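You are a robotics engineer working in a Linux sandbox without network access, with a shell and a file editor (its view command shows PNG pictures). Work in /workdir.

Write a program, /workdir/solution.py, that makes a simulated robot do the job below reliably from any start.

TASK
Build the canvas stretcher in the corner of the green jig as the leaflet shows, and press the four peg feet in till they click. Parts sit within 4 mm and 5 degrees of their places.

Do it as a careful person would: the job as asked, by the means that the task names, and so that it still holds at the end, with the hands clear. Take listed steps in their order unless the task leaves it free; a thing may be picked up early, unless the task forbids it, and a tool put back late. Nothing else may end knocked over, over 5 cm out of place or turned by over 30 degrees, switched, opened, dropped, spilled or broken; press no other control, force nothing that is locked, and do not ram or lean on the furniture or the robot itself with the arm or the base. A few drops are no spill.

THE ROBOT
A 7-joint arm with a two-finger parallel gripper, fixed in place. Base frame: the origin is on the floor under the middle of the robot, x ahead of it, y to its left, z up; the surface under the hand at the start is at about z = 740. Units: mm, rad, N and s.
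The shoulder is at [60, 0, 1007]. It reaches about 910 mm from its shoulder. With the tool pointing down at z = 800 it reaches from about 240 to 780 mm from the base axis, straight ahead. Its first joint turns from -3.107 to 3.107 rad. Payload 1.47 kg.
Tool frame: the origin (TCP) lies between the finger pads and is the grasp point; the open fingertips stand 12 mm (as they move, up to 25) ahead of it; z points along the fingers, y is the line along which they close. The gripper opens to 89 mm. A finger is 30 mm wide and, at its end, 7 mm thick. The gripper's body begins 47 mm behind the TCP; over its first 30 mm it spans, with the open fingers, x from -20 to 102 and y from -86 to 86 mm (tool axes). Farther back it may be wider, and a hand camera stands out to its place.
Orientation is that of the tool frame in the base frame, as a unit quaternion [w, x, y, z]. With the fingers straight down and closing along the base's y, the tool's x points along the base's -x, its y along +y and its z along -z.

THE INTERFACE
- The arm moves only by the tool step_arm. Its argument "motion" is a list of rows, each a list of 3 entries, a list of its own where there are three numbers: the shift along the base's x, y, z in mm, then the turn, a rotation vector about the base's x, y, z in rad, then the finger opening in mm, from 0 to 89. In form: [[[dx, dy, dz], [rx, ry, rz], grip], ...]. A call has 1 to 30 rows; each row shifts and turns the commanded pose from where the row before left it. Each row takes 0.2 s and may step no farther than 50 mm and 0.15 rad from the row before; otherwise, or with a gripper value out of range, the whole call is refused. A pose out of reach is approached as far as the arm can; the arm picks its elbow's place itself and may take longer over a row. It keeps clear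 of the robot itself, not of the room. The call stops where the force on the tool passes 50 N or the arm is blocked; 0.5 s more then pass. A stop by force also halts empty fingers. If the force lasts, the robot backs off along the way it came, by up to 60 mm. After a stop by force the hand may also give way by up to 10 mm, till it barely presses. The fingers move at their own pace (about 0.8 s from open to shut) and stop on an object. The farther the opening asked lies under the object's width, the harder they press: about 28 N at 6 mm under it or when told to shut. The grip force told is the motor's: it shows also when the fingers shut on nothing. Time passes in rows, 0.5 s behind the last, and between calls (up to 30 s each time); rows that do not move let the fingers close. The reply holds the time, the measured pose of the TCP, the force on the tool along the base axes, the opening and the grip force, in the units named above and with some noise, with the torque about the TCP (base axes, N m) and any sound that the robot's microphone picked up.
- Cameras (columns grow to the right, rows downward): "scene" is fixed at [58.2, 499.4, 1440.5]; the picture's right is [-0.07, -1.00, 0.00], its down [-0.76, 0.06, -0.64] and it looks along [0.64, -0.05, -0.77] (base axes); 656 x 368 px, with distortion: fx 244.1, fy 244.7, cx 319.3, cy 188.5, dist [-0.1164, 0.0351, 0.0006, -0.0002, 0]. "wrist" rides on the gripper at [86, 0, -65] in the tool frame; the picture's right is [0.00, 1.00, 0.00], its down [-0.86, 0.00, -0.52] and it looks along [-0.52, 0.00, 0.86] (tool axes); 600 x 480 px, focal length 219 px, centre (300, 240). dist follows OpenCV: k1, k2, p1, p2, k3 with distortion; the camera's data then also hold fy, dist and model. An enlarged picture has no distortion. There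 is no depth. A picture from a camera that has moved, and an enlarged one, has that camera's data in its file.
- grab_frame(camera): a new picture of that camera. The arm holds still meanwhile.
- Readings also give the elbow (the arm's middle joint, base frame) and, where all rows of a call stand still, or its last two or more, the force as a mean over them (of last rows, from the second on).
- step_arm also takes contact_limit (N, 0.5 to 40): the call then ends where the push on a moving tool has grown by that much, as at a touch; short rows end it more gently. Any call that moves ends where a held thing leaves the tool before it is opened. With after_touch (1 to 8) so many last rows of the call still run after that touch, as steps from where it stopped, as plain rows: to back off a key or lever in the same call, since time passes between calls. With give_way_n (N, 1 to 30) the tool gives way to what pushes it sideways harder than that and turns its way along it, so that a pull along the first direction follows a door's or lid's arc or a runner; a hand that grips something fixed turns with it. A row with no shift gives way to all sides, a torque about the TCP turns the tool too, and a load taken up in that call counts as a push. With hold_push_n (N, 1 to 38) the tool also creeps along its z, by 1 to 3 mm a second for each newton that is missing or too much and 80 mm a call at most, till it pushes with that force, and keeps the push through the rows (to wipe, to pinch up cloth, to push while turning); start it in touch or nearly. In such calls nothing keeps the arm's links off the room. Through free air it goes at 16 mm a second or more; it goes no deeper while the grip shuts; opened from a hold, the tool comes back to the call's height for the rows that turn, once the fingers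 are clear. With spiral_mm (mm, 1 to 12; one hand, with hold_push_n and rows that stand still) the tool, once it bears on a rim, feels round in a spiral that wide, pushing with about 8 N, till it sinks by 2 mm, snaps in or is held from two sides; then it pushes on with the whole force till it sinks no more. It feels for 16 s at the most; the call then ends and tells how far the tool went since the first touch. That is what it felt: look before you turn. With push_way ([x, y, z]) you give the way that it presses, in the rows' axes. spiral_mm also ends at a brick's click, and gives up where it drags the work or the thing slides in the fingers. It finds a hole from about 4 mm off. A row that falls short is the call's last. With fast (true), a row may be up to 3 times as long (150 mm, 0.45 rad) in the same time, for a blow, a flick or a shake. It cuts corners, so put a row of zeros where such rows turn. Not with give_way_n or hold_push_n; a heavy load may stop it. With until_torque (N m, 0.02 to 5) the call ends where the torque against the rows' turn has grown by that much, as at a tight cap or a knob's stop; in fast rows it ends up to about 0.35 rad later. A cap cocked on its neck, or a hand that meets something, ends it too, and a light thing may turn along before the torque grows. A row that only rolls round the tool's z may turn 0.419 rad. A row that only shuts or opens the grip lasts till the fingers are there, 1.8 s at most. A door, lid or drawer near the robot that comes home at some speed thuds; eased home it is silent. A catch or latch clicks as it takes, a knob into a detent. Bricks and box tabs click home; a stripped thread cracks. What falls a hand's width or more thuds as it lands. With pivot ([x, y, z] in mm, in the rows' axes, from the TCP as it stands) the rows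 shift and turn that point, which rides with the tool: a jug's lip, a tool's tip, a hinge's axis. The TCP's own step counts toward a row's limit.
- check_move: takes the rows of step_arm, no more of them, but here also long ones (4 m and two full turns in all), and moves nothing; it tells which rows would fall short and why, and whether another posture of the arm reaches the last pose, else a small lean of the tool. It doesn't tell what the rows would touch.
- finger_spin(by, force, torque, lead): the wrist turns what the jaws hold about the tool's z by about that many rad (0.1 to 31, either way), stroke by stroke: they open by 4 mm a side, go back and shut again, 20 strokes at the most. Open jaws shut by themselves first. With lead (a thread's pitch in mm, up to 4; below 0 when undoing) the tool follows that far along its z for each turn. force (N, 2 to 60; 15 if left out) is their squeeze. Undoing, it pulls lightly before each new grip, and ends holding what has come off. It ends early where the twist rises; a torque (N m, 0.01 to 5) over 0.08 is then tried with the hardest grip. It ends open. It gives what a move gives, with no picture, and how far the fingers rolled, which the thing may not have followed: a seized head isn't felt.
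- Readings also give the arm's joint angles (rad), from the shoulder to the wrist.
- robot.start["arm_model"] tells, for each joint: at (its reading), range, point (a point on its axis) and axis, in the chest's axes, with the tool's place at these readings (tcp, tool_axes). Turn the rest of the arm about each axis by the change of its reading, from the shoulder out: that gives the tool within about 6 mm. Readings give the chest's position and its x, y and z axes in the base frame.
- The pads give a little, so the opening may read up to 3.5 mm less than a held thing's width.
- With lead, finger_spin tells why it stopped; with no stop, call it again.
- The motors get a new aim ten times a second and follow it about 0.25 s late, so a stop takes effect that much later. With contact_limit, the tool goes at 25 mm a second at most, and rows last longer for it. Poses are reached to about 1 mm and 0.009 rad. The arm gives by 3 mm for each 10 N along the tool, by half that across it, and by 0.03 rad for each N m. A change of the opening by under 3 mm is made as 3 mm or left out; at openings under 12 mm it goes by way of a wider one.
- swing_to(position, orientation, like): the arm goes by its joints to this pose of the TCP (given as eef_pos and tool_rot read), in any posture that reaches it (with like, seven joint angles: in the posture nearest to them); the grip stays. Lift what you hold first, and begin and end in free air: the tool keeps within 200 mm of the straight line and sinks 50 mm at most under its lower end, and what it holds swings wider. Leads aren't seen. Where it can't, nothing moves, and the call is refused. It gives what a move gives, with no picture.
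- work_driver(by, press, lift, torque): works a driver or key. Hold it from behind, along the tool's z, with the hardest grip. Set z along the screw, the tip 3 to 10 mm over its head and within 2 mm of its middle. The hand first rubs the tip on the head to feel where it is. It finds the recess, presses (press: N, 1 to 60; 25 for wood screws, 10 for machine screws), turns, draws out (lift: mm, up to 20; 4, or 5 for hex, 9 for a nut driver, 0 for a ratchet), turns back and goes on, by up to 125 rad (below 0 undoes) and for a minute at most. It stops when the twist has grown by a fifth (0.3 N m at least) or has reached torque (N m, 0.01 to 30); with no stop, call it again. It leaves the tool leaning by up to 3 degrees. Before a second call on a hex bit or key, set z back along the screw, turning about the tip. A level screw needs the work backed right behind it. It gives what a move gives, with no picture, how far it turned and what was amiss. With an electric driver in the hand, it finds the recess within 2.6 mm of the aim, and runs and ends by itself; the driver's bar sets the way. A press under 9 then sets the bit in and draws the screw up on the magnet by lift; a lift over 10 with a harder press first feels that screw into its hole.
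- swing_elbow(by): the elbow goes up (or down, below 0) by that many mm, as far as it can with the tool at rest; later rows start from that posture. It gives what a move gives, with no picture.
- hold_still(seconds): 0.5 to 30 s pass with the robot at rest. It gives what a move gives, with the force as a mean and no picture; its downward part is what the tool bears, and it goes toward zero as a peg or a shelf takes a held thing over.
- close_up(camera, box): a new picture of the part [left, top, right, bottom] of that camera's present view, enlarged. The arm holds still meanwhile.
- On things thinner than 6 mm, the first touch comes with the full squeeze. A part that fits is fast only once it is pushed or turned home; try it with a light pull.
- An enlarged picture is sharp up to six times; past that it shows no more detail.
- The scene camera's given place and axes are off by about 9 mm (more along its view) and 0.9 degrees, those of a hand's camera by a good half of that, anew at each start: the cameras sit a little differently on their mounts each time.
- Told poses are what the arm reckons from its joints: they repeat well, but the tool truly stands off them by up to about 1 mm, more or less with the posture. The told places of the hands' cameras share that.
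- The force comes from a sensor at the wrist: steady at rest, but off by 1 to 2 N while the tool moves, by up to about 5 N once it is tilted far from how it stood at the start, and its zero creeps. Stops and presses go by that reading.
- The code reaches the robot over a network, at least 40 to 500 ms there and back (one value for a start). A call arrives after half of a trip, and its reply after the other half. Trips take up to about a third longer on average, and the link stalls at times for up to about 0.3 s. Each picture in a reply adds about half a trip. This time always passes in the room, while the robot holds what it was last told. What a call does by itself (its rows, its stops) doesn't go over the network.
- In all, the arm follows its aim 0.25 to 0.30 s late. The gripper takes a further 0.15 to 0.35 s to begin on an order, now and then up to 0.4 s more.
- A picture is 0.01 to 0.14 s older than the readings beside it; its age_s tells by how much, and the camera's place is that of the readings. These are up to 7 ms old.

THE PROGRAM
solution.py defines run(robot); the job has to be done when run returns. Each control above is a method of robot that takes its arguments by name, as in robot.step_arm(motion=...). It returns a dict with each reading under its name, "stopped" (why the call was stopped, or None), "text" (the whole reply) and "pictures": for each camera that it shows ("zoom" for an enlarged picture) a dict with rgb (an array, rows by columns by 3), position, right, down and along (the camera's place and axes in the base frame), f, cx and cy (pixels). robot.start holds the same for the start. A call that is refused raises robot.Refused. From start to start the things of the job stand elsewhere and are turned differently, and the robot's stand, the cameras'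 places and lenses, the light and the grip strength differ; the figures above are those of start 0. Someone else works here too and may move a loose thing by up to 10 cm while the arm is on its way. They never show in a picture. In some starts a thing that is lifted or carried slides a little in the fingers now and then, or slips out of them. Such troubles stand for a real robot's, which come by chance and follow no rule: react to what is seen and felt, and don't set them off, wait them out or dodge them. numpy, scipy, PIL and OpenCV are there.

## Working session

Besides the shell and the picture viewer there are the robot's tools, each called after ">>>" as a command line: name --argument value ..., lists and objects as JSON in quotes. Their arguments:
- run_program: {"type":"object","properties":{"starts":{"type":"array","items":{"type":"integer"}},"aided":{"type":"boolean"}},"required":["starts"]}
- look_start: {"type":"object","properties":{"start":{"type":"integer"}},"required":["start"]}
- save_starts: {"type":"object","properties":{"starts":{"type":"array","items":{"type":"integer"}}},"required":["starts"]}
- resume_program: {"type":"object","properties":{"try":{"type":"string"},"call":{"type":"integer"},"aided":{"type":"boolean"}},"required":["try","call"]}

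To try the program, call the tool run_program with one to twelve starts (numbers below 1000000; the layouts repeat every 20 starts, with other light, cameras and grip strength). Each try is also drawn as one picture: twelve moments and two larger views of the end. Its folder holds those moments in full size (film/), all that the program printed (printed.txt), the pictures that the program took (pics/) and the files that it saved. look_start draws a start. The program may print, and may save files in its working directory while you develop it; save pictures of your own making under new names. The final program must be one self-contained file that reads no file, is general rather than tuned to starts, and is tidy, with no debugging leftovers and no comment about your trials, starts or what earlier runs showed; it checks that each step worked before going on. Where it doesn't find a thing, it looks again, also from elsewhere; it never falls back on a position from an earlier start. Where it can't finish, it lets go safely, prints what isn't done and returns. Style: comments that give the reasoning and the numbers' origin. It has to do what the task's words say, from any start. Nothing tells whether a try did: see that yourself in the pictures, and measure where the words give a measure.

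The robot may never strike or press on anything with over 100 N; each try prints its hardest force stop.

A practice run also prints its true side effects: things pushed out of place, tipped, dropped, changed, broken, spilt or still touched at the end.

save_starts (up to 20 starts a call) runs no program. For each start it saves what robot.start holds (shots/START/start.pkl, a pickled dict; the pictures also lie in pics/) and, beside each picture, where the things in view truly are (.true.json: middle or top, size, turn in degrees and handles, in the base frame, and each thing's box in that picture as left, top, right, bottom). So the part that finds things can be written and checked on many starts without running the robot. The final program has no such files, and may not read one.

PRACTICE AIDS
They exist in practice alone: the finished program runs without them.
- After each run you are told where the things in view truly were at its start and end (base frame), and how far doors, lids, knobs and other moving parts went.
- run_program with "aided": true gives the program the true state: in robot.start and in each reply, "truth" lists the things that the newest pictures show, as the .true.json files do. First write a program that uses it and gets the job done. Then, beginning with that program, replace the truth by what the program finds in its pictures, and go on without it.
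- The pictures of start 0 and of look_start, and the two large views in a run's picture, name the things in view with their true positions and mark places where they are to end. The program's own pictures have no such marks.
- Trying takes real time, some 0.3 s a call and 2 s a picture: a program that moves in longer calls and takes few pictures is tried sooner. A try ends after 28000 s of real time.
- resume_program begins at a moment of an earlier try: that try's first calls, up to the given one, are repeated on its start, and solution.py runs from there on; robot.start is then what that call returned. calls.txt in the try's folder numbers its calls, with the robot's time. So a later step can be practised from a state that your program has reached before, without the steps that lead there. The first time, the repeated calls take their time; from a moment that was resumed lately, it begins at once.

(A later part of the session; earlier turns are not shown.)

>>> run_program --starts '[61,62,63,64,65,66,67,68,69,70,71,75]'

```text
start 61: the program ran to its end; ended at 1030 s after 644 calls; force stops 0; side effects: none; picture: runs/044_start61/film.png
truly, at the start (base frame, mm): long bar middle [82.0, 702.0, 755.0], turned -136.0 degrees; long bar middle [173.0, 613.0, 755.0], turned -136.0 degrees; cross brace middle [112.0, 642.0, 755.0], turned -136.0 degrees; short bar middle [511.0, 279.0, 755.0], turned -135.0 degrees; short bar middle [553.0, 228.0, 755.0], turned -135.0 degrees; peg foot middle [422.0, 180.0, 751.0], turned -151.0 degrees; peg foot middle [580.0, 50.0, 749.0], turned -154.0 degrees; peg foot middle [745.0, 272.0, 749.0], turned -8.0 degrees; peg foot middle [668.0, 286.0, 754.0], turned 79.0 degrees; short bar board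 middle [555.0, 230.0, 749.0], turned -45.0 degrees
truly, at the end (base frame, mm): long bar middle [302.0, 392.0, 769.0], turned 135.0 degrees; long bar middle [421.0, 511.0, 769.0], turned -45.0 degrees; cross brace middle [362.0, 452.0, 769.0], turned 45.0 degrees; short bar middle [284.0, 530.0, 769.0], turned -135.0 degrees; short bar middle [440.0, 374.0, 769.0], turned -135.0 degrees; peg foot middle [344.0, 589.0, 785.0], turned 162.0 degrees; peg foot middle [379.0, 314.0, 785.0], turned -36.0 degrees; peg foot middle [224.0, 470.0, 785.0], turned 115.0 degrees; peg foot middle [499.0, 434.0, 785.0], turned -82.0 degrees; corner jig middle [350.0, 435.0, 754.0], turned -45.0 degrees; stretcher leaflet middle [569.0, 585.0, 873.0], turned -46.0 degrees; short bar board middle [556.0, 230.0, 749.0], turned -45.0 degrees; long bar board middle [126.0, 656.0, 743.0], turned -46.0 degrees
truly, parts that move: brown carton back bottom flap turns from 90 (shut) to 0 (open) degrees: 0 at the start, 0 to 0 on the way, 0 at the end; brown carton front bottom flap turns from 90 (shut) to 0 (open) degrees: 0 at the start, 0 to 0 on the way, 0 at the end; brown carton left bottom flap turns from 90 (shut) to 0 (open) degrees: 0 at the start, 0 to 0 on the way, 0 at the end
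Looking again: the short bar is not where it was.
The stretcher is built and its four pegs have clicked in.
calls 644

start 62: the program ran to its end; ended at 1068 s after 695 calls; force stops 0; side effects: none; picture: runs/044_start62/film.png
truly, at the start (base frame, mm): long bar middle [21.0, 659.0, 749.0], turned -119.0 degrees; long bar middle [222.0, 564.0, 755.0], turned -132.0 degrees; cross brace middle [123.0, 529.0, 755.0], turned -128.0 degrees; short bar middle [547.0, 244.0, 755.0], turned -135.0 degrees; short bar middle [588.0, 192.0, 755.0], turned -135.0 degrees; peg foot middle [640.0, 106.0, 754.0], turned -62.0 degrees; peg foot middle [490.0, 85.0, 749.0], turned -55.0 degrees; peg foot middle [751.0, 275.0, 749.0], turned -68.0 degrees; peg foot middle [695.0, 129.0, 749.0], turned -33.0 degrees; corner jig middle [385.0, 400.0, 754.0], turned -45.0 degrees; long bar board middle [172.0, 604.0, 743.0], turned -42.0 degrees
truly, at the end (base frame, mm): long bar middle [337.0, 358.0, 769.0], turned 135.0 degrees; long bar middle [457.0, 476.0, 769.0], turned -45.0 degrees; cross brace middle [397.0, 417.0, 769.0], turned 44.0 degrees; short bar middle [319.0, 495.0, 769.0], turned -135.0 degrees; short bar middle [475.0, 339.0, 769.0], turned -135.0 degrees; peg foot middle [259.0, 436.0, 785.0], turned 137.0 degrees; peg foot middle [379.0, 554.0, 785.0], turned -39.0 degrees; peg foot middle [535.0, 399.0, 785.0], turned -70.0 degrees; peg foot middle [414.0, 280.0, 785.0], turned 152.0 degrees; corner jig middle [386.0, 400.0, 754.0], turned -45.0 degrees; short bar board middle [590.0, 195.0, 749.0], turned -45.0 degrees; long bar board middle [172.0, 604.0, 743.0], turned -42.0 degrees; stretcher leaflet middle [569.0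, 656.0, 873.0], turned -29.0 degrees
Looking again: the short bar is not where it was.
Looking again: the cross brace is not where it was.
The stretcher is built and its four pegs have clicked in.
calls 695

start 63: the program ran to its end; ended at 1345 s after 744 calls; force stops 0; side effects: none; picture: runs/044_start63/film.png
truly, at the start (base frame, mm): long bar middle [27.0, 686.0, 755.0], turned -136.0 degrees; long bar middle [119.0, 597.0, 755.0], turned -136.0 degrees; cross brace middle [57.0, 626.0, 755.0], turned -136.0 degrees; short bar middle [419.0, 284.0, 755.0], turned 40.0 degrees; short bar middle [482.0, 228.0, 755.0], turned -135.0 degrees; peg foot middle [520.0, 71.0, 749.0], turned 78.0 degrees; peg foot middle [332.0, 172.0, 749.0], turned 139.0 degrees; peg foot middle [660.0, 229.0, 749.0], turned 164.0 degrees; peg foot middle [639.0, 184.0, 749.0], turned 153.0 degrees; corner jig middle [279.0, 435.0, 754.0], turned -45.0 degrees; long bar board middle [72.0, 640.0, 743.0], turned -46.0 degrees
truly, at the end (base frame, mm): long bar middle [231.0, 393.0, 769.0], turned 135.0 degrees; long bar middle [350.0, 512.0, 769.0], turned -45.0 degrees; cross brace middle [290.0, 452.0, 769.0], turned 45.0 degrees; short bar middle [213.0, 530.0, 769.0], turned 45.0 degrees; short bar middle [368.0, 375.0, 769.0], turned -135.0 degrees; peg foot middle [428.0, 434.0, 785.0], turned -44.0 degrees; peg foot middle [272.0, 590.0, 785.0], turned 164.0 degrees; peg foot middle [153.0, 470.0, 785.0], turned 135.0 degrees; peg foot middle [308.0, 315.0, 787.0], turned 9.0 degrees; corner jig middle [279.0, 435.0, 754.0], turned -45.0 degrees; short bar board middle [484.0, 230.0, 749.0], turned -45.0 degrees; stretcher leaflet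 middle [563.0, 574.0, 873.0], turned -53.0 degrees; long bar board middle [72.0, 640.0, 743.0], turned -46.0 degrees
Looking again: stopped in row 21: the held thing left the tool; the commanded pose is now the measured one.
Looking again: no clear way for the arm.
Looking again: no place to look from.
Looking again: no place to look from.
Looking again: no place to look from.
Looking again: no place to look from.
Looking again: no place to look from.
Looking again: no place to look from.
Looking again: no place to look from.
Looking again: no place to look from.
Looking again: no place to look from.
Looking again: no place to look from.
Looking again: no place to look from.
Looking again: no place to look from.
Looking again: no place to look from.
Looking again: no place to look from.
Looking again: no place to look from.
Looking again: no place to look from.
Looking again: no place to look from.
Looking again: no place to look from.
Looking again: no place to look from.
Looking again: no place to look from.
Looking again: no place to look from.
Looking again: no place to look from.
Looking again: no place to look from.
Looking again: no place to look from.
Looking again: no place to look from.
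Looking again: no place to look from.
Looking again: no place to look from.
Looking again: no place to look from.
Giving up: no place to look from.
Not done: near right peg.
calls 741

start 64: the program ran to its end; ended at 1053 s after 552 calls; force stops 0; side effects: none; picture: runs/044_start64/film.png
truly, at the start (base frame, mm): long bar middle [128.0, 550.0, 755.0], turned -139.0 degrees; long bar middle [215.0, 456.0, 755.0], turned -139.0 degrees; cross brace middle [155.0, 488.0, 755.0], turned -139.0 degrees; short bar middle [547.0, 173.0, 755.0], turned -135.0 degrees; short bar middle [588.0, 122.0, 755.0], turned -135.0 degrees; peg foot middle [606.0, -35.0, 749.0], turned -65.0 degrees; peg foot middle [457.0, 19.0, 749.0], turned 92.0 degrees; peg foot middle [675.0, 64.0, 754.0], turned -75.0 degrees; peg foot middle [618.0, 107.0, 755.0], turned 139.0 degrees; long bar board middle [170.0, 502.0, 743.0], turned -49.0 degrees; corner jig middle [385.0, 329.0, 754.0], turned -45.0 degrees
truly, at the end (base frame, mm): long bar middle [336.0, 286.0, 769.0], turned 135.0 degrees; long bar middle [456.0, 406.0, 769.0], turned -45.0 degrees; cross brace middle [396.0, 346.0, 769.0], turned 45.0 degrees; short bar middle [318.0, 424.0, 769.0], turned -135.0 degrees; short bar middle [475.0, 268.0, 769.0], turned 45.0 degrees; peg foot middle [414.0, 209.0, 785.0], turned 163.0 degrees; peg foot middle [378.0, 483.0, 785.0], turned 138.0 degrees; peg foot middle [258.0, 364.0, 785.0], turned 122.0 degrees; peg foot middle [534.0, 328.0, 785.0], turned -22.0 degrees; corner jig middle [385.0, 329.0, 754.0], turned -45.0 degrees; long bar board middle [170.0, 502.0, 743.0], turned -49.0 degrees; short bar board middle [590.0, 124.0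, 749.0], turned -45.0 degrees; stretcher leaflet middle [548.0, 613.0, 873.0], turned -43.0 degrees
The stretcher is built and its four pegs have clicked in.
calls 552

start 65: the program ran to its end; ended at 1136 s after 576 calls; force stops 0; side effects: none; picture: runs/044_start65/film.png
truly, at the start (base frame, mm): long bar middle [406.0, 316.0, 755.0], turned 178.0 degrees; long bar middle [459.0, 189.0, 755.0], turned -176.0 degrees; cross brace middle [431.0, 251.0, 755.0], turned -176.0 degrees; short bar middle [459.0, -264.0, 755.0], turned -180.0 degrees; short bar middle [289.0, -327.0, 749.0], turned 96.0 degrees; peg foot middle [397.0, -454.0, 749.0], turned 105.0 degrees; peg foot middle [394.0, -312.0, 755.0], turned -1.0 degrees; peg foot middle [609.0, -294.0, 749.0], turned 142.0 degrees; peg foot middle [594.0, -399.0, 749.0], turned -87.0 degrees; corner jig middle [455.0, -40.0, 754.0], turned -90.0 degrees; stretcher leaflet middle [719.0, -4.0, 873.0], turned -88.0 degrees; long bar board middle [451.0, 252.0, 743.0], turned -86.0 degrees
truly, at the end (base frame, mm): long bar middle [390.0, -37.0, 769.0], turned 90.0 degrees; long bar middle [560.0, -36.0, 769.0], turned -90.0 degrees; cross brace middle [475.0, -36.0, 769.0], turned -180.0 degrees; short bar middle [475.0, 74.0, 769.0], turned -180.0 degrees; short bar middle [475.0, -147.0, 769.0], turned -180.0 degrees; peg foot middle [390.0, -147.0, 785.0], turned -136.0 degrees; peg foot middle [559.0, 74.0, 785.0], turned 102.0 degrees; peg foot middle [560.0, -146.0, 785.0], turned -87.0 degrees; peg foot middle [390.0, 73.0, 785.0], turned 104.0 degrees; corner jig middle [455.0, -40.0, 754.0], turned -90.0 degrees; stretcher leaflet middle [719.0, -4.0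, 873.0], turned -88.0 degrees; long bar board middle [451.0, 252.0, 743.0], turned -86.0 degrees; short bar board middle [455.0, -330.0, 749.0], turned -90.0 degrees
Looking again: no short bar is to be seen.
The stretcher is built and its four pegs have clicked in.
calls 576

start 66: the program ran to its end; ended at 1129 s after 591 calls; force stops 0; side effects: none; picture: runs/044_start66/film.png
truly, at the start (base frame, mm): long bar middle [163.0, 598.0, 755.0], turned -136.0 degrees; long bar middle [295.0, 522.0, 755.0], turned -141.0 degrees; cross brace middle [193.0, 538.0, 755.0], turned -136.0 degrees; short bar middle [582.0, 209.0, 755.0], turned -135.0 degrees; short bar middle [593.0, 150.0, 755.0], turned -135.0 degrees; peg foot middle [694.0, 34.0, 749.0], turned -88.0 degrees; peg foot middle [599.0, -11.0, 749.0], turned -90.0 degrees; peg foot middle [764.0, 253.0, 749.0], turned -77.0 degrees; peg foot middle [723.0, 120.0, 754.0], turned -25.0 degrees; corner jig middle [421.0, 364.0, 754.0], turned -45.0 degrees; short bar board middle [626.0, 159.0, 749.0], turned -45.0 degrees
truly, at the end (base frame, mm): long bar middle [373.0, 320.0, 769.0], turned 135.0 degrees; long bar middle [492.0, 441.0, 769.0], turned -45.0 degrees; cross brace middle [433.0, 381.0, 769.0], turned 45.0 degrees; short bar middle [355.0, 459.0, 769.0], turned -135.0 degrees; short bar middle [510.0, 303.0, 769.0], turned -135.0 degrees; peg foot middle [451.0, 242.0, 785.0], turned -27.0 degrees; peg foot middle [295.0, 398.0, 785.0], turned 73.0 degrees; peg foot middle [414.0, 519.0, 785.0], turned -178.0 degrees; peg foot middle [570.0, 363.0, 785.0], turned -136.0 degrees; corner jig middle [421.0, 364.0, 754.0], turned -45.0 degrees;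 stretcher leaflet middle [633.0, 585.0, 873.0], turned -41.0 degrees; short bar board middle [627.0, 160.0, 749.0], turned -45.0 degrees; long bar board middle [207.0, 551.0, 743.0], turned -46.0 degrees
truly, parts that move: brown carton back bottom flap turns from 90 (shut) to 0 (open) degrees: 0 at the start, 0 to 0 on the way, 0 at the end; brown carton back wall turns from 90 (shut) to 0 (open) degrees: 178 at the start, 178 to 178 on the way, 178 at the end; brown carton front bottom flap turns from 90 (shut) to 0 (open) degrees: 0 at the start, 0 to 0 on the way, 0 at the end; brown carton left bottom flap turns from 90 (shut) to 0 (open) degrees: 0 at the start, 0 to 0 on the way, 0 at the end
The stretcher is built and its four pegs have clicked in.
calls 591

start 67: the program ran to its end; ended at 1014 s after 595 calls; force stops 0; side effects: none; picture: runs/044_start67/film.png
truly, at the start (base frame, mm): long bar middle [447.0, 273.0, 755.0], turned -176.0 degrees; long bar middle [461.0, 146.0, 755.0], turned -176.0 degrees; cross brace middle [388.0, 206.0, 755.0], turned 4.0 degrees; short bar middle [459.0, -314.0, 755.0], turned -180.0 degrees; short bar middle [452.0, -380.0, 755.0], turned -180.0 degrees; peg foot middle [304.0, -443.0, 749.0], turned -17.0 degrees; peg foot middle [327.0, -319.0, 751.0], turned 168.0 degrees; peg foot middle [618.0, -391.0, 749.0], turned -56.0 degrees; peg foot middle [427.0, -517.0, 749.0], turned 49.0 degrees; short bar board middle [455.0, -380.0, 749.0], turned -90.0 degrees
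truly, at the end (base frame, mm): long bar middle [390.0, -85.0, 769.0], turned 90.0 degrees; long bar middle [560.0, -86.0, 769.0], turned -90.0 degrees; cross brace middle [475.0, -85.0, 769.0], turned 0.0 degrees; short bar middle [475.0, 25.0, 769.0], turned 0.0 degrees; short bar middle [475.0, -196.0, 769.0], turned 0.0 degrees; peg foot middle [390.0, 25.0, 785.0], turned 121.0 degrees; peg foot middle [559.0, 24.0, 785.0], turned 74.0 degrees; peg foot middle [560.0, -196.0, 785.0], turned -87.0 degrees; peg foot middle [389.0, -195.0, 785.0], turned -129.0 degrees; corner jig middle [455.0, -90.0, 754.0], turned -90.0 degrees; long bar board middle [452.0, 209.0, 743.0], turned -86.0 degrees; stretcher leaflet middle [758.0, -98.0, 873.0], turned -90.0 degrees; short bar board middle [455.0, -380.0, 749.0], turned -90.0 degrees
Looking again: the cross brace is not where it was.
The stretcher is built and its four pegs have clicked in.
calls 595

start 68: the program ran to its end; ended at 1036 s after 628 calls; force stops 0; side effects: none; picture: runs/044_start68/film.png
truly, at the start (base frame, mm): long bar middle [86.0, 591.0, 753.0], turned 48.0 degrees; long bar middle [295.0, 534.0, 755.0], turned 34.0 degrees; cross brace middle [202.0, 555.0, 755.0], turned -135.0 degrees; short bar middle [582.0, 209.0, 755.0], turned -135.0 degrees; short bar middle [624.0, 157.0, 755.0], turned -135.0 degrees; peg foot middle [691.0, 78.0, 751.0], turned -109.0 degrees; peg foot middle [533.0, 16.0, 749.0], turned -168.0 degrees; peg foot middle [807.0, 197.0, 749.0], turned -13.0 degrees; peg foot middle [756.0, 262.0, 749.0], turned 32.0 degrees; long bar board middle [216.0, 569.0, 743.0], turned -45.0 degrees; corner jig middle [421.0, 364.0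, 754.0], turned -45.0 degrees
truly, at the end (base frame, mm): long bar middle [373.0, 321.0, 769.0], turned 135.0 degrees; long bar middle [492.0, 442.0, 769.0], turned -45.0 degrees; cross brace middle [432.0, 382.0, 769.0], turned -135.0 degrees; short bar middle [354.0, 460.0, 769.0], turned -135.0 degrees; short bar middle [510.0, 304.0, 769.0], turned -135.0 degrees; peg foot middle [295.0, 398.0, 785.0], turned 85.0 degrees; peg foot middle [570.0, 364.0, 785.0], turned -106.0 degrees; peg foot middle [451.0, 243.0, 785.0], turned -56.0 degrees; peg foot middle [414.0, 519.0, 785.0], turned 158.0 degrees; corner jig middle [421.0, 365.0, 754.0], turned -45.0 degrees; long bar board middle [216.0, 569.0, 743.0], turned -45.0 degrees; short bar board middle [626.0, 159.0, 749.0], turned -45.0 degrees; stretcher leaflet middle [569.0, 644.0, 873.0], turned -49.0 degrees
truly, parts that move: brown carton back bottom flap turns from 90 (shut) to 0 (open) degrees: 0 at the start, 0 to 0 on the way, 0 at the end; brown carton front bottom flap turns from 90 (shut) to 0 (open) degrees: 0 at the start, 0 to 0 on the way, 0 at the end; brown carton left bottom flap turns from 90 (shut) to 0 (open) degrees: 0 at the start, 0 to 0 on the way, 0 at the end
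Looking again: the green jig is nowhere to be seen.
Looking again: the peg has slid too far back between the pads.
The stretcher is built and its four pegs have clicked in.
calls 625

start 69: the program ran to its end; ended at 916 s after 583 calls; force stops 0; side effects: none; picture: runs/044_start69/film.png
truly, at the start (base frame, mm): long bar middle [367.0, 451.0, 753.0], turned 106.0 degrees; long bar middle [409.0, 236.0, 755.0], turned -180.0 degrees; cross brace middle [385.0, 300.0, 755.0], turned -180.0 degrees; short bar middle [409.0, -214.0, 755.0], turned 180.0 degrees; short bar middle [402.0, -280.0, 755.0], turned 180.0 degrees; peg foot middle [258.0, -252.0, 749.0], turned -119.0 degrees; peg foot middle [400.0, -416.0, 749.0], turned 67.0 degrees; peg foot middle [566.0, -283.0, 749.0], turned -129.0 degrees; peg foot middle [565.0, -364.0, 749.0], turned 105.0 degrees; short bar board middle [405.0, -280.0, 749.0], turned -90.0 degrees; corner jig middle [405.0, 10.0, 754.0], turned -90.0 degrees; red painting t-shirt middle [556.0, -529.0, 775.0], its own corners (two of the hem, then the upper outer ends) [[496.0, -553.0, 741.0], [547.0, -506.0, 741.0], [662.0, -540.0, 741.0], [580.0, -568.0, 741.0]], the middle of its top edge [572.0, -550.0, 817.0], 17% lying open
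truly, at the end (base frame, mm): long bar middle [339.0, 12.0, 769.0], turned 90.0 degrees; long bar middle [509.0, 13.0, 769.0], turned -90.0 degrees; cross brace middle [425.0, 13.0, 769.0], turned 0.0 degrees; short bar middle [424.0, 123.0, 769.0], turned -180.0 degrees; short bar middle [425.0, -98.0, 769.0], turned 0.0 degrees; peg foot middle [509.0, 123.0, 785.0], turned 120.0 degrees; peg foot middle [340.0, -98.0, 785.0], turned -150.0 degrees; peg foot middle [509.0, -97.0, 785.0], turned -88.0 degrees; peg foot middle [338.0, 122.0, 785.0], turned 152.0 degrees; corner jig middle [405.0, 10.0, 754.0], turned -90.0 degrees; long bar board middle [405.0, 300.0, 743.0], turned -90.0 degrees; short bar board middle [405.0, -280.0, 749.0], turned -90.0 degrees; stretcher leaflet middle [716.0, 3.0, 873.0], turned -82.0 degrees
The stretcher is built and its four pegs have clicked in.
calls 583

start 70: the program ran to its end; ended at 1119 s after 740 calls; force stops 0; side effects: none; picture: runs/044_start70/film.png
truly, at the start (base frame, mm): long bar middle [199.0, 647.0, 755.0], turned -133.0 degrees; long bar middle [295.0, 563.0, 755.0], turned -133.0 degrees; cross brace middle [232.0, 588.0, 755.0], turned -133.0 degrees; short bar middle [617.0, 244.0, 755.0], turned -135.0 degrees; short bar middle [659.0, 192.0, 755.0], turned -135.0 degrees; peg foot middle [566.0, 56.0, 749.0], turned 57.0 degrees; peg foot middle [752.0, 89.0, 749.0], turned -23.0 degrees; peg foot middle [778.0, 177.0, 754.0], turned -24.0 degrees; peg foot middle [810.0, 263.0, 749.0], turned -67.0 degrees; short bar board middle [661.0, 194.0, 749.0], turned -45.0 degrees; corner jig middle [456.0, 400.0, 754.0], turned -45.0 degrees
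truly, at the end (base frame, mm): long bar middle [409.0, 355.0, 769.0], turned 135.0 degrees; long bar middle [528.0, 475.0, 769.0], turned -45.0 degrees; cross brace middle [469.0, 415.0, 769.0], turned -135.0 degrees; short bar middle [391.0, 494.0, 769.0], turned -135.0 degrees; short bar middle [547.0, 337.0, 769.0], turned -135.0 degrees; peg foot middle [450.0, 553.0, 785.0], turned 167.0 degrees; peg foot middle [487.0, 277.0, 785.0], turned -33.0 degrees; peg foot middle [331.0, 433.0, 785.0], turned -180.0 degrees; peg foot middle [606.0, 397.0, 785.0], turned -61.0 degrees; corner jig middle [456.0, 400.0, 754.0], turned -45.0 degrees; short bar board middle [661.0, 194.0, 749.0], turned -45.0 degrees; stretcher leaflet middle [593.0, 694.0, 873.0], turned -51.0 degrees; long bar board middle [246.0, 603.0, 743.0], turned -43.0 degrees
Looking again: stopped in row 10: the held thing left the tool; the commanded pose is now the measured one.
Looking again: stopped in row 6: the held thing left the tool; the commanded pose is now the measured one.
The stretcher is built and its four pegs have clicked in.
calls 740

start 71: the program ran to its end; ended at 1260 s after 771 calls; force stops 0; side effects: none; picture: runs/044_start71/film.png
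truly, at the start (base frame, mm): long bar middle [388.0, 368.0, 755.0], turned 178.0 degrees; long bar middle [411.0, 275.0, 755.0], turned -164.0 degrees; cross brace middle [349.0, 444.0, 749.0], turned -7.0 degrees; short bar middle [434.0, -216.0, 755.0], turned 172.0 degrees; short bar middle [297.0, -380.0, 754.0], turned 0.0 degrees; peg foot middle [256.0, -215.0, 749.0], turned -152.0 degrees; peg foot middle [239.0, -312.0, 749.0], turned 38.0 degrees; peg foot middle [430.0, -314.0, 755.0], turned 95.0 degrees; peg foot middle [537.0, -366.0, 751.0], turned -77.0 degrees; corner jig middle [405.0, 10.0, 754.0], turned -90.0 degrees; short bar board middle [405.0, -280.0, 749.0], turned -90.0 degrees; stretcher leaflet middle [697.0, 56.0, 873.0], turned -99.0 degrees
truly, at the end (base frame, mm): long bar middle [340.0, 15.0, 769.0], turned 90.0 degrees; long bar middle [510.0, 14.0, 769.0], turned -90.0 degrees; cross brace middle [425.0, 15.0, 769.0], turned 180.0 degrees; short bar middle [425.0, 125.0, 769.0], turned 180.0 degrees; short bar middle [425.0, -96.0, 769.0], turned -180.0 degrees; peg foot middle [510.0, 124.0, 785.0], turned 116.0 degrees; peg foot middle [340.0, 125.0, 785.0], turned 157.0 degrees; peg foot middle [510.0, -96.0, 785.0], turned -103.0 degrees; peg foot middle [340.0, -95.0, 785.0], turned -171.0 degrees; corner jig middle [405.0, 10.0, 754.0], turned -90.0 degrees; stretcher leaflet middle [697.0, 56.0, 873.0], turned -99.0 degrees; short bar board middle [405.0, -280.0, 749.0], turned -90.0 degrees; long bar board middle [386.0, 304.0, 743.0], turned -92.0 degrees
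Looking again: stopped in row 14: the held thing left the tool; the commanded pose is now the measured one.
Looking again: stopped in row 16: the held thing left the tool; the commanded pose is now the measured one.
The stretcher is built and its four pegs have clicked in.
calls 768

start 75: the program ran to its end; ended at 966 s after 601 calls; force stops 0; side effects: none; picture: runs/044_start75/film.png
truly, at the start (base frame, mm): long bar middle [170.0, 685.0, 755.0], turned -135.0 degrees; long bar middle [270.0, 583.0, 755.0], turned 48.0 degrees; cross brace middle [202.0, 626.0, 755.0], turned -135.0 degrees; short bar middle [535.0, 280.0, 754.0], turned 48.0 degrees; short bar middle [600.0, 244.0, 755.0], turned 36.0 degrees; peg foot middle [595.0, 49.0, 749.0], turned -68.0 degrees; peg foot middle [517.0, 103.0, 749.0], turned -108.0 degrees; peg foot middle [733.0, 187.0, 751.0], turned -75.0 degrees; peg foot middle [758.0, 336.0, 749.0], turned -64.0 degrees; corner jig middle [421.0, 435.0, 754.0], turned -45.0 degrees; long bar board middle [216.0, 640.0, 743.0], turned -45.0 degrees; stretcher leaflet middle [597.0, 665.0, 873.0], turned -54.0 degrees
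truly, at the end (base frame, mm): long bar middle [373.0, 391.0, 769.0], turned 135.0 degrees; long bar middle [493.0, 511.0, 769.0], turned -45.0 degrees; cross brace middle [433.0, 451.0, 769.0], turned 45.0 degrees; short bar middle [355.0, 529.0, 769.0], turned 45.0 degrees; short bar middle [511.0, 374.0, 769.0], turned 45.0 degrees; peg foot middle [451.0, 313.0, 785.0], turned 146.0 degrees; peg foot middle [415.0, 588.0, 785.0], turned 169.0 degrees; peg foot middle [295.0, 469.0, 785.0], turned 131.0 degrees; peg foot middle [571.0, 433.0, 785.0], turned -76.0 degrees; corner jig middle [421.0, 435.0, 754.0], turned -45.0 degrees; stretcher leaflet middle [597.0, 665.0, 873.0], turned -54.0 degrees; short bar board middle [626.0, 230.0, 749.0], turned -45.0 degrees; long bar board middle [216.0, 640.0, 743.0], turned -45.0 degrees
truly, parts that move: brown carton back bottom flap turns from 90 (shut) to 0 (open) degrees: 0 at the start, 0 to 0 on the way, 0 at the end; brown carton front bottom flap turns from 90 (shut) to 0 (open) degrees: 0 at the start, 0 to 0 on the way, 0 at the end; brown carton left bottom flap turns from 90 (shut) to 0 (open) degrees: 0 at the start, 0 to 0 on the way, 0 at the end
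The stretcher is built and its four pegs have clicked in.
calls 601
```

```bash
cd /workdir && ls parts runs | tail -40 && grep -n "##" runs/044_start63/log.txt | tail -60 | cut -c1-220
```

```text
032_start42
032_start43
032_start44
032_start45
032_start46
032_start47
033_start48
033_start49
033_start50
033_start51
033_start52
033_start53
033_start54
033_start55
033_start57
033_start58
033_start59
033_start60
034_start50
035_start50
036_start53
037_start58
038_start53
039_start53
040_start47
041_start51
042_start55
043_start42
044_start61
044_start62
044_start63
044_start64
044_start65
044_start66
044_start67
044_start68
044_start69
044_start70
044_start71
044_start75
675:## _feel_in True [ 0.4 -1.2 -7.5] n587 pads 2.1 
679:## CHECKPOINT 590 
680:## press near left peg
707:## check_frame 0.1,0.2,-0.8,-3.5 | *-0.2,-1.1,2.9,2.9 | *0.1,-0.6,0.2,0.1 | *0.4,-0.7,1.9,1.9 | -0.6,-0.6,-1.2,-1.6  jig [279.5 434.6] -44.94 
708:## press True 
710:## CHECKPOINT 618 
711:## slide first long bar
726:## check_frame -0.5,-0.5,-0.4,-1.6 | *0.1,0.7,1.0,1.0 | *0.7,1.0,-0.2,-0.2 | *0.5,1.0,0.8,0.8 | 0.9,0.9,-1.0,-1.8  jig [279.4 434.2] -44.96 
727:## slide bias -0.40 -0.26 
729:## CHECKPOINT 634 
730:## slide first long bar
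743:## check_frame *-0.4,-0.4,-0.3,-0.5 | *-0.1,1.3,-0.1,-0.1 | 0.5,1.6,-0.3,-0.3 | 0.3,1.5,0.2,0.2 | 1.5,1.5,-1.3,-2.0  jig [279.3 434.3] -44.99 
744:## slide bias -0.43 -0.08 
746:## CHECKPOINT 649 
747:## slide right short bar
761:## check_frame *-0.6,-0.6,-0.3,-0.5 | *0.2,-0.3,-0.1,-0.1 | *-0.2,0.4,-0.1,-0.1 | *0.6,-0.0,0.2,0.2 | -0.6,-0.6,-1.3,-1.8  jig [279.3 434.3] -44.98 
762:## slide bias -0.31 0.13 
764:## CHECKPOINT 664 
765:## slide second long bar
779:## check_frame *-0.5,-0.5,-0.3,-0.6 | *-0.0,-0.2,0.0,0.0 | *-0.2,0.1,-0.1,-0.1 | *0.2,-0.1,0.2,0.2 | *-0.2,-0.2,0.9,0.4  jig [279.4 434.8] -44.98 
780:## slide bias 0.25 0.26 
782:## CHECKPOINT 679 
783:## plant near right peg
790:## inspect peg f[433.8, 72.5, -10.4]/108 
791:## pick_up peg f[433.8, 72.5, -10.4]/108 w19/41 cost 0.0 hold [-6.  0. 21.] lean 23
803:## carry 
808:## _aim_peg in hand [ 1.4  0.2 20.6] [-0.92  0.01  0.4 ] hole off [0.  0.3 0. ] 
813:## _feel_in True [-0.   0.6 -7.2] n706 pads 0.2 
817:## CHECKPOINT 709 
818:## press near right peg
820:## TROUBLE in press no clear way for the arm
823:## TROUBLE in survey no place to look from
825:## TROUBLE in survey no place to look from
827:## TROUBLE in survey no place to look from
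829:## TROUBLE in survey no place to look from
831:## TROUBLE in survey no place to look from
833:## TROUBLE in survey no place to look from
835:## TROUBLE in survey no place to look from
837:## TROUBLE in survey no place to look from
839:## TROUBLE in survey no place to look from
841:## TROUBLE in survey no place to look from
843:## TROUBLE in survey no place to look from
845:## TROUBLE in survey no place to look from
847:## TROUBLE in survey no place to look from
849:## TROUBLE in survey no place to look from
851:## TROUBLE in survey no place to look from
853:## TROUBLE in survey no place to look from
855:## TROUBLE in survey no place to look from
857:## TROUBLE in survey no place to look from
859:## TROUBLE in survey no place to look from
861:## TROUBLE in survey no place to look from
863:## TROUBLE in survey no place to look from
865:## TROUBLE in survey no place to look from
867:## TROUBLE in survey no place to look from
869:## TROUBLE in survey no place to look from
871:## TROUBLE in survey no place to look from
873:## TROUBLE in survey no place to look from
875:## TROUBLE in survey no place to look from
877:## TROUBLE in survey no place to look from
879:## TROUBLE in survey no place to look from
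```

```bash
cd /workdir && cat parts/2_arm.py
```

```text
# ---------------------------------------------------------------------------------------------
# The hand and the arm
# ---------------------------------------------------------------------------------------------

OPEN = 89.0
PAD_HALF_WIDTH, PAD_THICKNESS = 15.0, 7.0
# The wrist camera in the tool frame (columns: right, down, along) and its picture, as specified.
CAMERA = Pose([86, 0, -65], np.array([[0, 1, 0], [-0.856, 0, -0.517], [-0.517, 0, 0.856]]).T)
PICTURE_SIZE, FOCAL_LENGTH = np.array([600, 480]), 219.0
# The hand's outline in the tool frame, measured in side views of it: the body in two steps,
# the box on its back, then the camera's stalk and the camera.
HAND_BODY = [(-23, 29, -52, 52, -90, -47), (-38, 38, -52, 52, -185, -90), (-58, -30, -18, 18, -121, -82)]
HAND_CAMERA = [(30, 90, -7, 7, -128, -85), (73, 111, -15, 15, -102, -66)]


def tip(opening):
    """How far the fingertips stand ahead of the TCP: they swing on links. Measured by touch."""
    return float(np.interp(opening, [0, 22, 34, 44, 60, 89], [24.6, 25.4, 25.0, 24.0, 21.3, 12.5]))


def fingertip_spans(opening):
    """The two pads and the narrower plates behind them, which end 10 mm short of the tips."""
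    half, end = opening / 2, tip(opening)
    return [span for side in (-1, 1) for span in (
        (-PAD_HALF_WIDTH, PAD_HALF_WIDTH, side * half, side * (half + PAD_THICKNESS), end - 40, end),
        (-10, 10, side * half, side * (half + 13.5), end - 48, end - 10))]


def link_spans(opening):
    """The links that carry the fingers; they bulge outward towards the body."""
    half, end = opening / 2, tip(opening)
    return [span for side in (-1, 1) for span in (
        (-15, 15, side * min(half, 14), side * (half + 32), end - 75, end - 43),
        (-9, 9, side * 30, side * min(half + 53, 88), end - 100, end - 56))]


def hand_boxes(pose, opening):
    return boxes(pose, fingertip_spans(opening) + link_spans(opening) + HAND_BODY + HAND_CAMERA)


def aimed(heading, lean=0.0):
    """A tool orientation: the camera looks along the heading, and the fingers lean that way."""
    return rot(heading * Z) @ rot(-lean * Y) @ np.diag([-1.0, 1.0, -1.0])


def heading_of(pose):
    return bearing(np.cross(pose.y, Z))


class Arm:
    """The robot's controls, with a model of its joints to choose postures by."""

    def __init__(self, robot):
        self.robot = robot
        model, chest = robot.start["arm_model"], np.array(robot.start["chest position"])
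        self.model_angles, self.ranges = np.array(model["at"]), np.array(model["range"])
        self.points, self.axes = np.array(model["point"]) + chest, unit(np.array(model["axis"]))
        self.model_tool = Pose(np.array(model["tcp"]) + chest, np.array(model["tool_axes"]).T)
        self.shoulder = self.points[0]
        self.reply = robot.start
        # Rows add to the commanded pose, which is not told, so it is kept track of here.
        self.aim, self.opening = self.pose, OPEN

    @property
    def pose(self):
        w, x, y, z = self.reply["tool_rot"]
        return Pose(self.reply["eef_pos"], Rotation.from_quat([x, y, z, w]).as_matrix())

    @property
    def angles(self):
        return np.array(self.reply["joint angles"])

    @property
    def width(self):
        return self.reply["width"]

    @property
    def force(self):
        return np.array(self.reply["wrist_force"])

    def outward(self, point):
        """The level direction from the shoulder to a point."""
        return unit((point - self.shoulder) * [1, 1, 0])

    def forward(self, angles):
        """The tool's pose, and a point and the axis of each joint, at these joint angles."""
        R, shift = np.eye(3), np.zeros(3)
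        points, axes = np.empty((7, 3)), np.empty((7, 3))
        for i, turn in enumerate(angles - self.model_angles):
            points[i], axes[i] = R @ self.points[i] + shift, R @ self.axes[i]
            R = R @ rot(turn * self.axes[i])
            shift = points[i] - R @ self.points[i]
        return Pose(shift, R) @ self.model_tool, points, axes

    def solve(self, goal, seed):
        """Joint angles for a pose by damped Newton steps. Joint 3, the elbow's swing, stays put."""
        angles, free = np.array(seed, float), [0, 1, 3, 4, 5, 6]
        for _ in range(40):
            tool, points, axes = self.forward(angles)
            # 300 mm, about a link's length, count as much as a radian.
            error = np.r_[(goal.p - tool.p) / 300, turn_between(tool.R, goal.R)]
            if np.abs(error).max() < 2e-3:
                return wrap(angles)
            jacobian = np.vstack([np.cross(axes, tool.p - points).T / 300, axes.T])[:, free]
            step = jacobian.T @ np.linalg.solve(jacobian @ jacobian.T + 2e-3 * np.eye(6), error)
            angles[free] += step * min(1.0, 0.5 / np.abs(step).max())
        return None

    def spare(self, angles):
        """How far each joint is from its stops; below 0 where there is no posture.

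        By the arm model the elbow is straight at 0.4 rad of joint 4, and the wrist at 0 of joint 6.
        These count as stops: there is no telling which way the arm would come out of them.
        """
        if angles is None:
            return np.full(7, -1.0)
        spare = np.minimum(angles - self.ranges[:, 0], self.ranges[:, 1] - angles)
        spare[[3, 5]] = np.minimum(spare[[3, 5]], [angles[3] - 0.4, abs(angles[5])])
        return spare

    def strain(self, angles):
        """How awkward a posture is; infinite where it leaves no room for the small moves."""
        spare = self.spare(angles)
        if spare.min() < 0.15:
            return np.inf
        # Nearness to the stops counts most; then a swung elbow, a rolled forearm and a wrist bent back.
        cramped = np.maximum(np.array([0.6, 0.6, 0.6, 0.6, 0.6, 0.45, 0.6]) - spare, 0).sum()
        return float(2 * cramped + abs(angles[2]) + 0.15 * abs(angles[4]) + 0.3 * (angles[5] < 0))

    def postures(self, goal):
        """The postures that reach a pose, the easiest first; the elbow swings out only where that may help."""
        azimuth, found = bearing(self.outward(goal.p)), []
        for swing, (roll, bend) in itertools.product((0.0, -0.7, 0.7), ((0, 1.0), (-1.5, 1.2), (1.5, 1.2), (0, -0.8))):
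            if all(self.strain(angles) > abs(swing) + 0.2 for angles in found) or not swing:
                angles = self.solve(goal, [azimuth, 0.3, swing, 1.8, roll, bend, 0.0])
                if np.isfinite(self.strain(angles)) and all(length(angles - other) > 0.1 for other in found):
                    found.append(angles)
        return sorted(found, key=self.strain)

    def track(self, path, angles, least):
        """The postures along a path, or None where a joint would have to jump or come nearer than that to a stop."""
        postures = []
        for pose in path:
            before, angles = angles, self.solve(pose, angles)
            if self.spare(angles).min() < least or np.abs(angles - before).max() > 0.6:
                return None
            postures.append(angles)
        return postures

    def link_boxes(self, angles):
        """The wrist and the forearm as boxes: their housings are about 90 mm thick."""
        tool, points, _ = self.forward(angles)
        chain = [tool([0, 0, -185]), tool([0, 0, -250]), points[5], points[3]]
        return joined(boxes(along_axis(a, b - a), [(-back, length(b - a) + 40, -45, 45, -45, 45)])
                      for a, b, back in zip(chain, chain[1:], (0, 40, 40)))

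    def _rows(self, path, opening):
        return [[(b.p - a.p).tolist(), turn_between(a.R, b.R).tolist(), float(opening)]
                for a, b in zip([self.aim] + path, path)]

    def line(self, goal, step=40.0, start=None):
        """Poses along the straight way to a goal, within a row's limits of 50 mm and 0.15 rad."""
        start = start or self.aim
        count = int(np.ceil(max(length(goal.p - start.p) / step, length(turn_between(start.R, goal.R)) / 0.13, 1)))
        return [start.towards(goal, (i + 1) / count) for i in range(count)]

    def can_follow(self, path):
        """Asks the robot whether it could follow a path; it takes 30 rows, but long ones."""
        keep = np.unique(np.linspace(0, len(path) - 1, 30).round().astype(int))
        reply = self.robot.check_move(motion=self._rows([path[i] for i in keep], self.opening))
        return "would fall short" not in reply

    def follow(self, path, touch=None):
        """Follows a path. Returns True if it ended early at a touch of that many newtons."""
        limit = {} if touch is None else {"contact_limit": float(touch)}
        for first in range(0, len(path), 30):
            part, start = path[first:first + 30], self.aim
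            self.reply = self.robot.step_arm(motion=self._rows(part, self.opening), **limit)
            stopped = self.reply["stopped"] or self.reply.get("out of reach, approached as far as the arm can")
            if not stopped:
                self.aim = part[-1]
            elif "as much as was asked" in stopped:
                # The commanded pose is then on the rows' line, level with where the tool got to.
                way = part[-1].p - start.p
                self.aim = start.towards(part[-1], (self.pose.p - start.p) @ way / max(way @ way, 1e-9))
                return True
            else:
                self.aim = self.pose
                raise Trouble(stopped)
        return False

    def move(self, goal, step=40.0, touch=None):
        return self.follow(self.line(goal, step), touch)

    def shift(self, by, step=40.0, touch=None):
        return self.move(self.aim.moved(by), step, touch)

    def true_up(self, *ways):
        """Takes up the tool's error, except along these ways, so that the next move makes it good.

        The arm answers only once its aim is 1 mm off, so an error cannot be nudged out on the spot.
        """
        self.aim = self.pose.moved(sum(((self.aim.p - self.pose.p) @ way) * way for way in ways))

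    def arrive(self, goal, way, run=3.0):
        """Comes to a goal along a way, true across it to about 0.3 mm."""
        far, near = goal.moved(-2 * run * way), goal.moved(-run * way)
        self.follow(self.line(far, 15) + self.line(near, 1, far))
        self.true_up(way)
        self.move(goal, step=1)

    def swing(self, goal, posture, splits=2):
        """Goes by the joints. A swing that the robot refuses is tried again in halves."""
        x, y, z, w = Rotation.from_matrix(goal.R).as_quat().tolist()
        try:
            self.reply = self.robot.swing_to(position=goal.p.tolist(), orientation=[w, x, y, z], like=posture.tolist())
        except self.robot.Refused as refusal:
            if not splits:
                raise NoWay(str(refusal)) from None
            halfway = (self.angles + posture) / 2
            self.swing(self.forward(halfway)[0], halfway, splits - 1)
            self.swing(goal, posture, splits - 1)
            return
        self.aim = self.pose
        if self.reply["stopped"]:
            raise Trouble(self.reply["stopped"])

    def grip(self, opening):
        """Opens or shuts the fingers and returns the width that they come to."""
        if abs(opening - self.opening) > 0.5:
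            self.opening = opening
            self.follow([self.aim])
        return self.width
```

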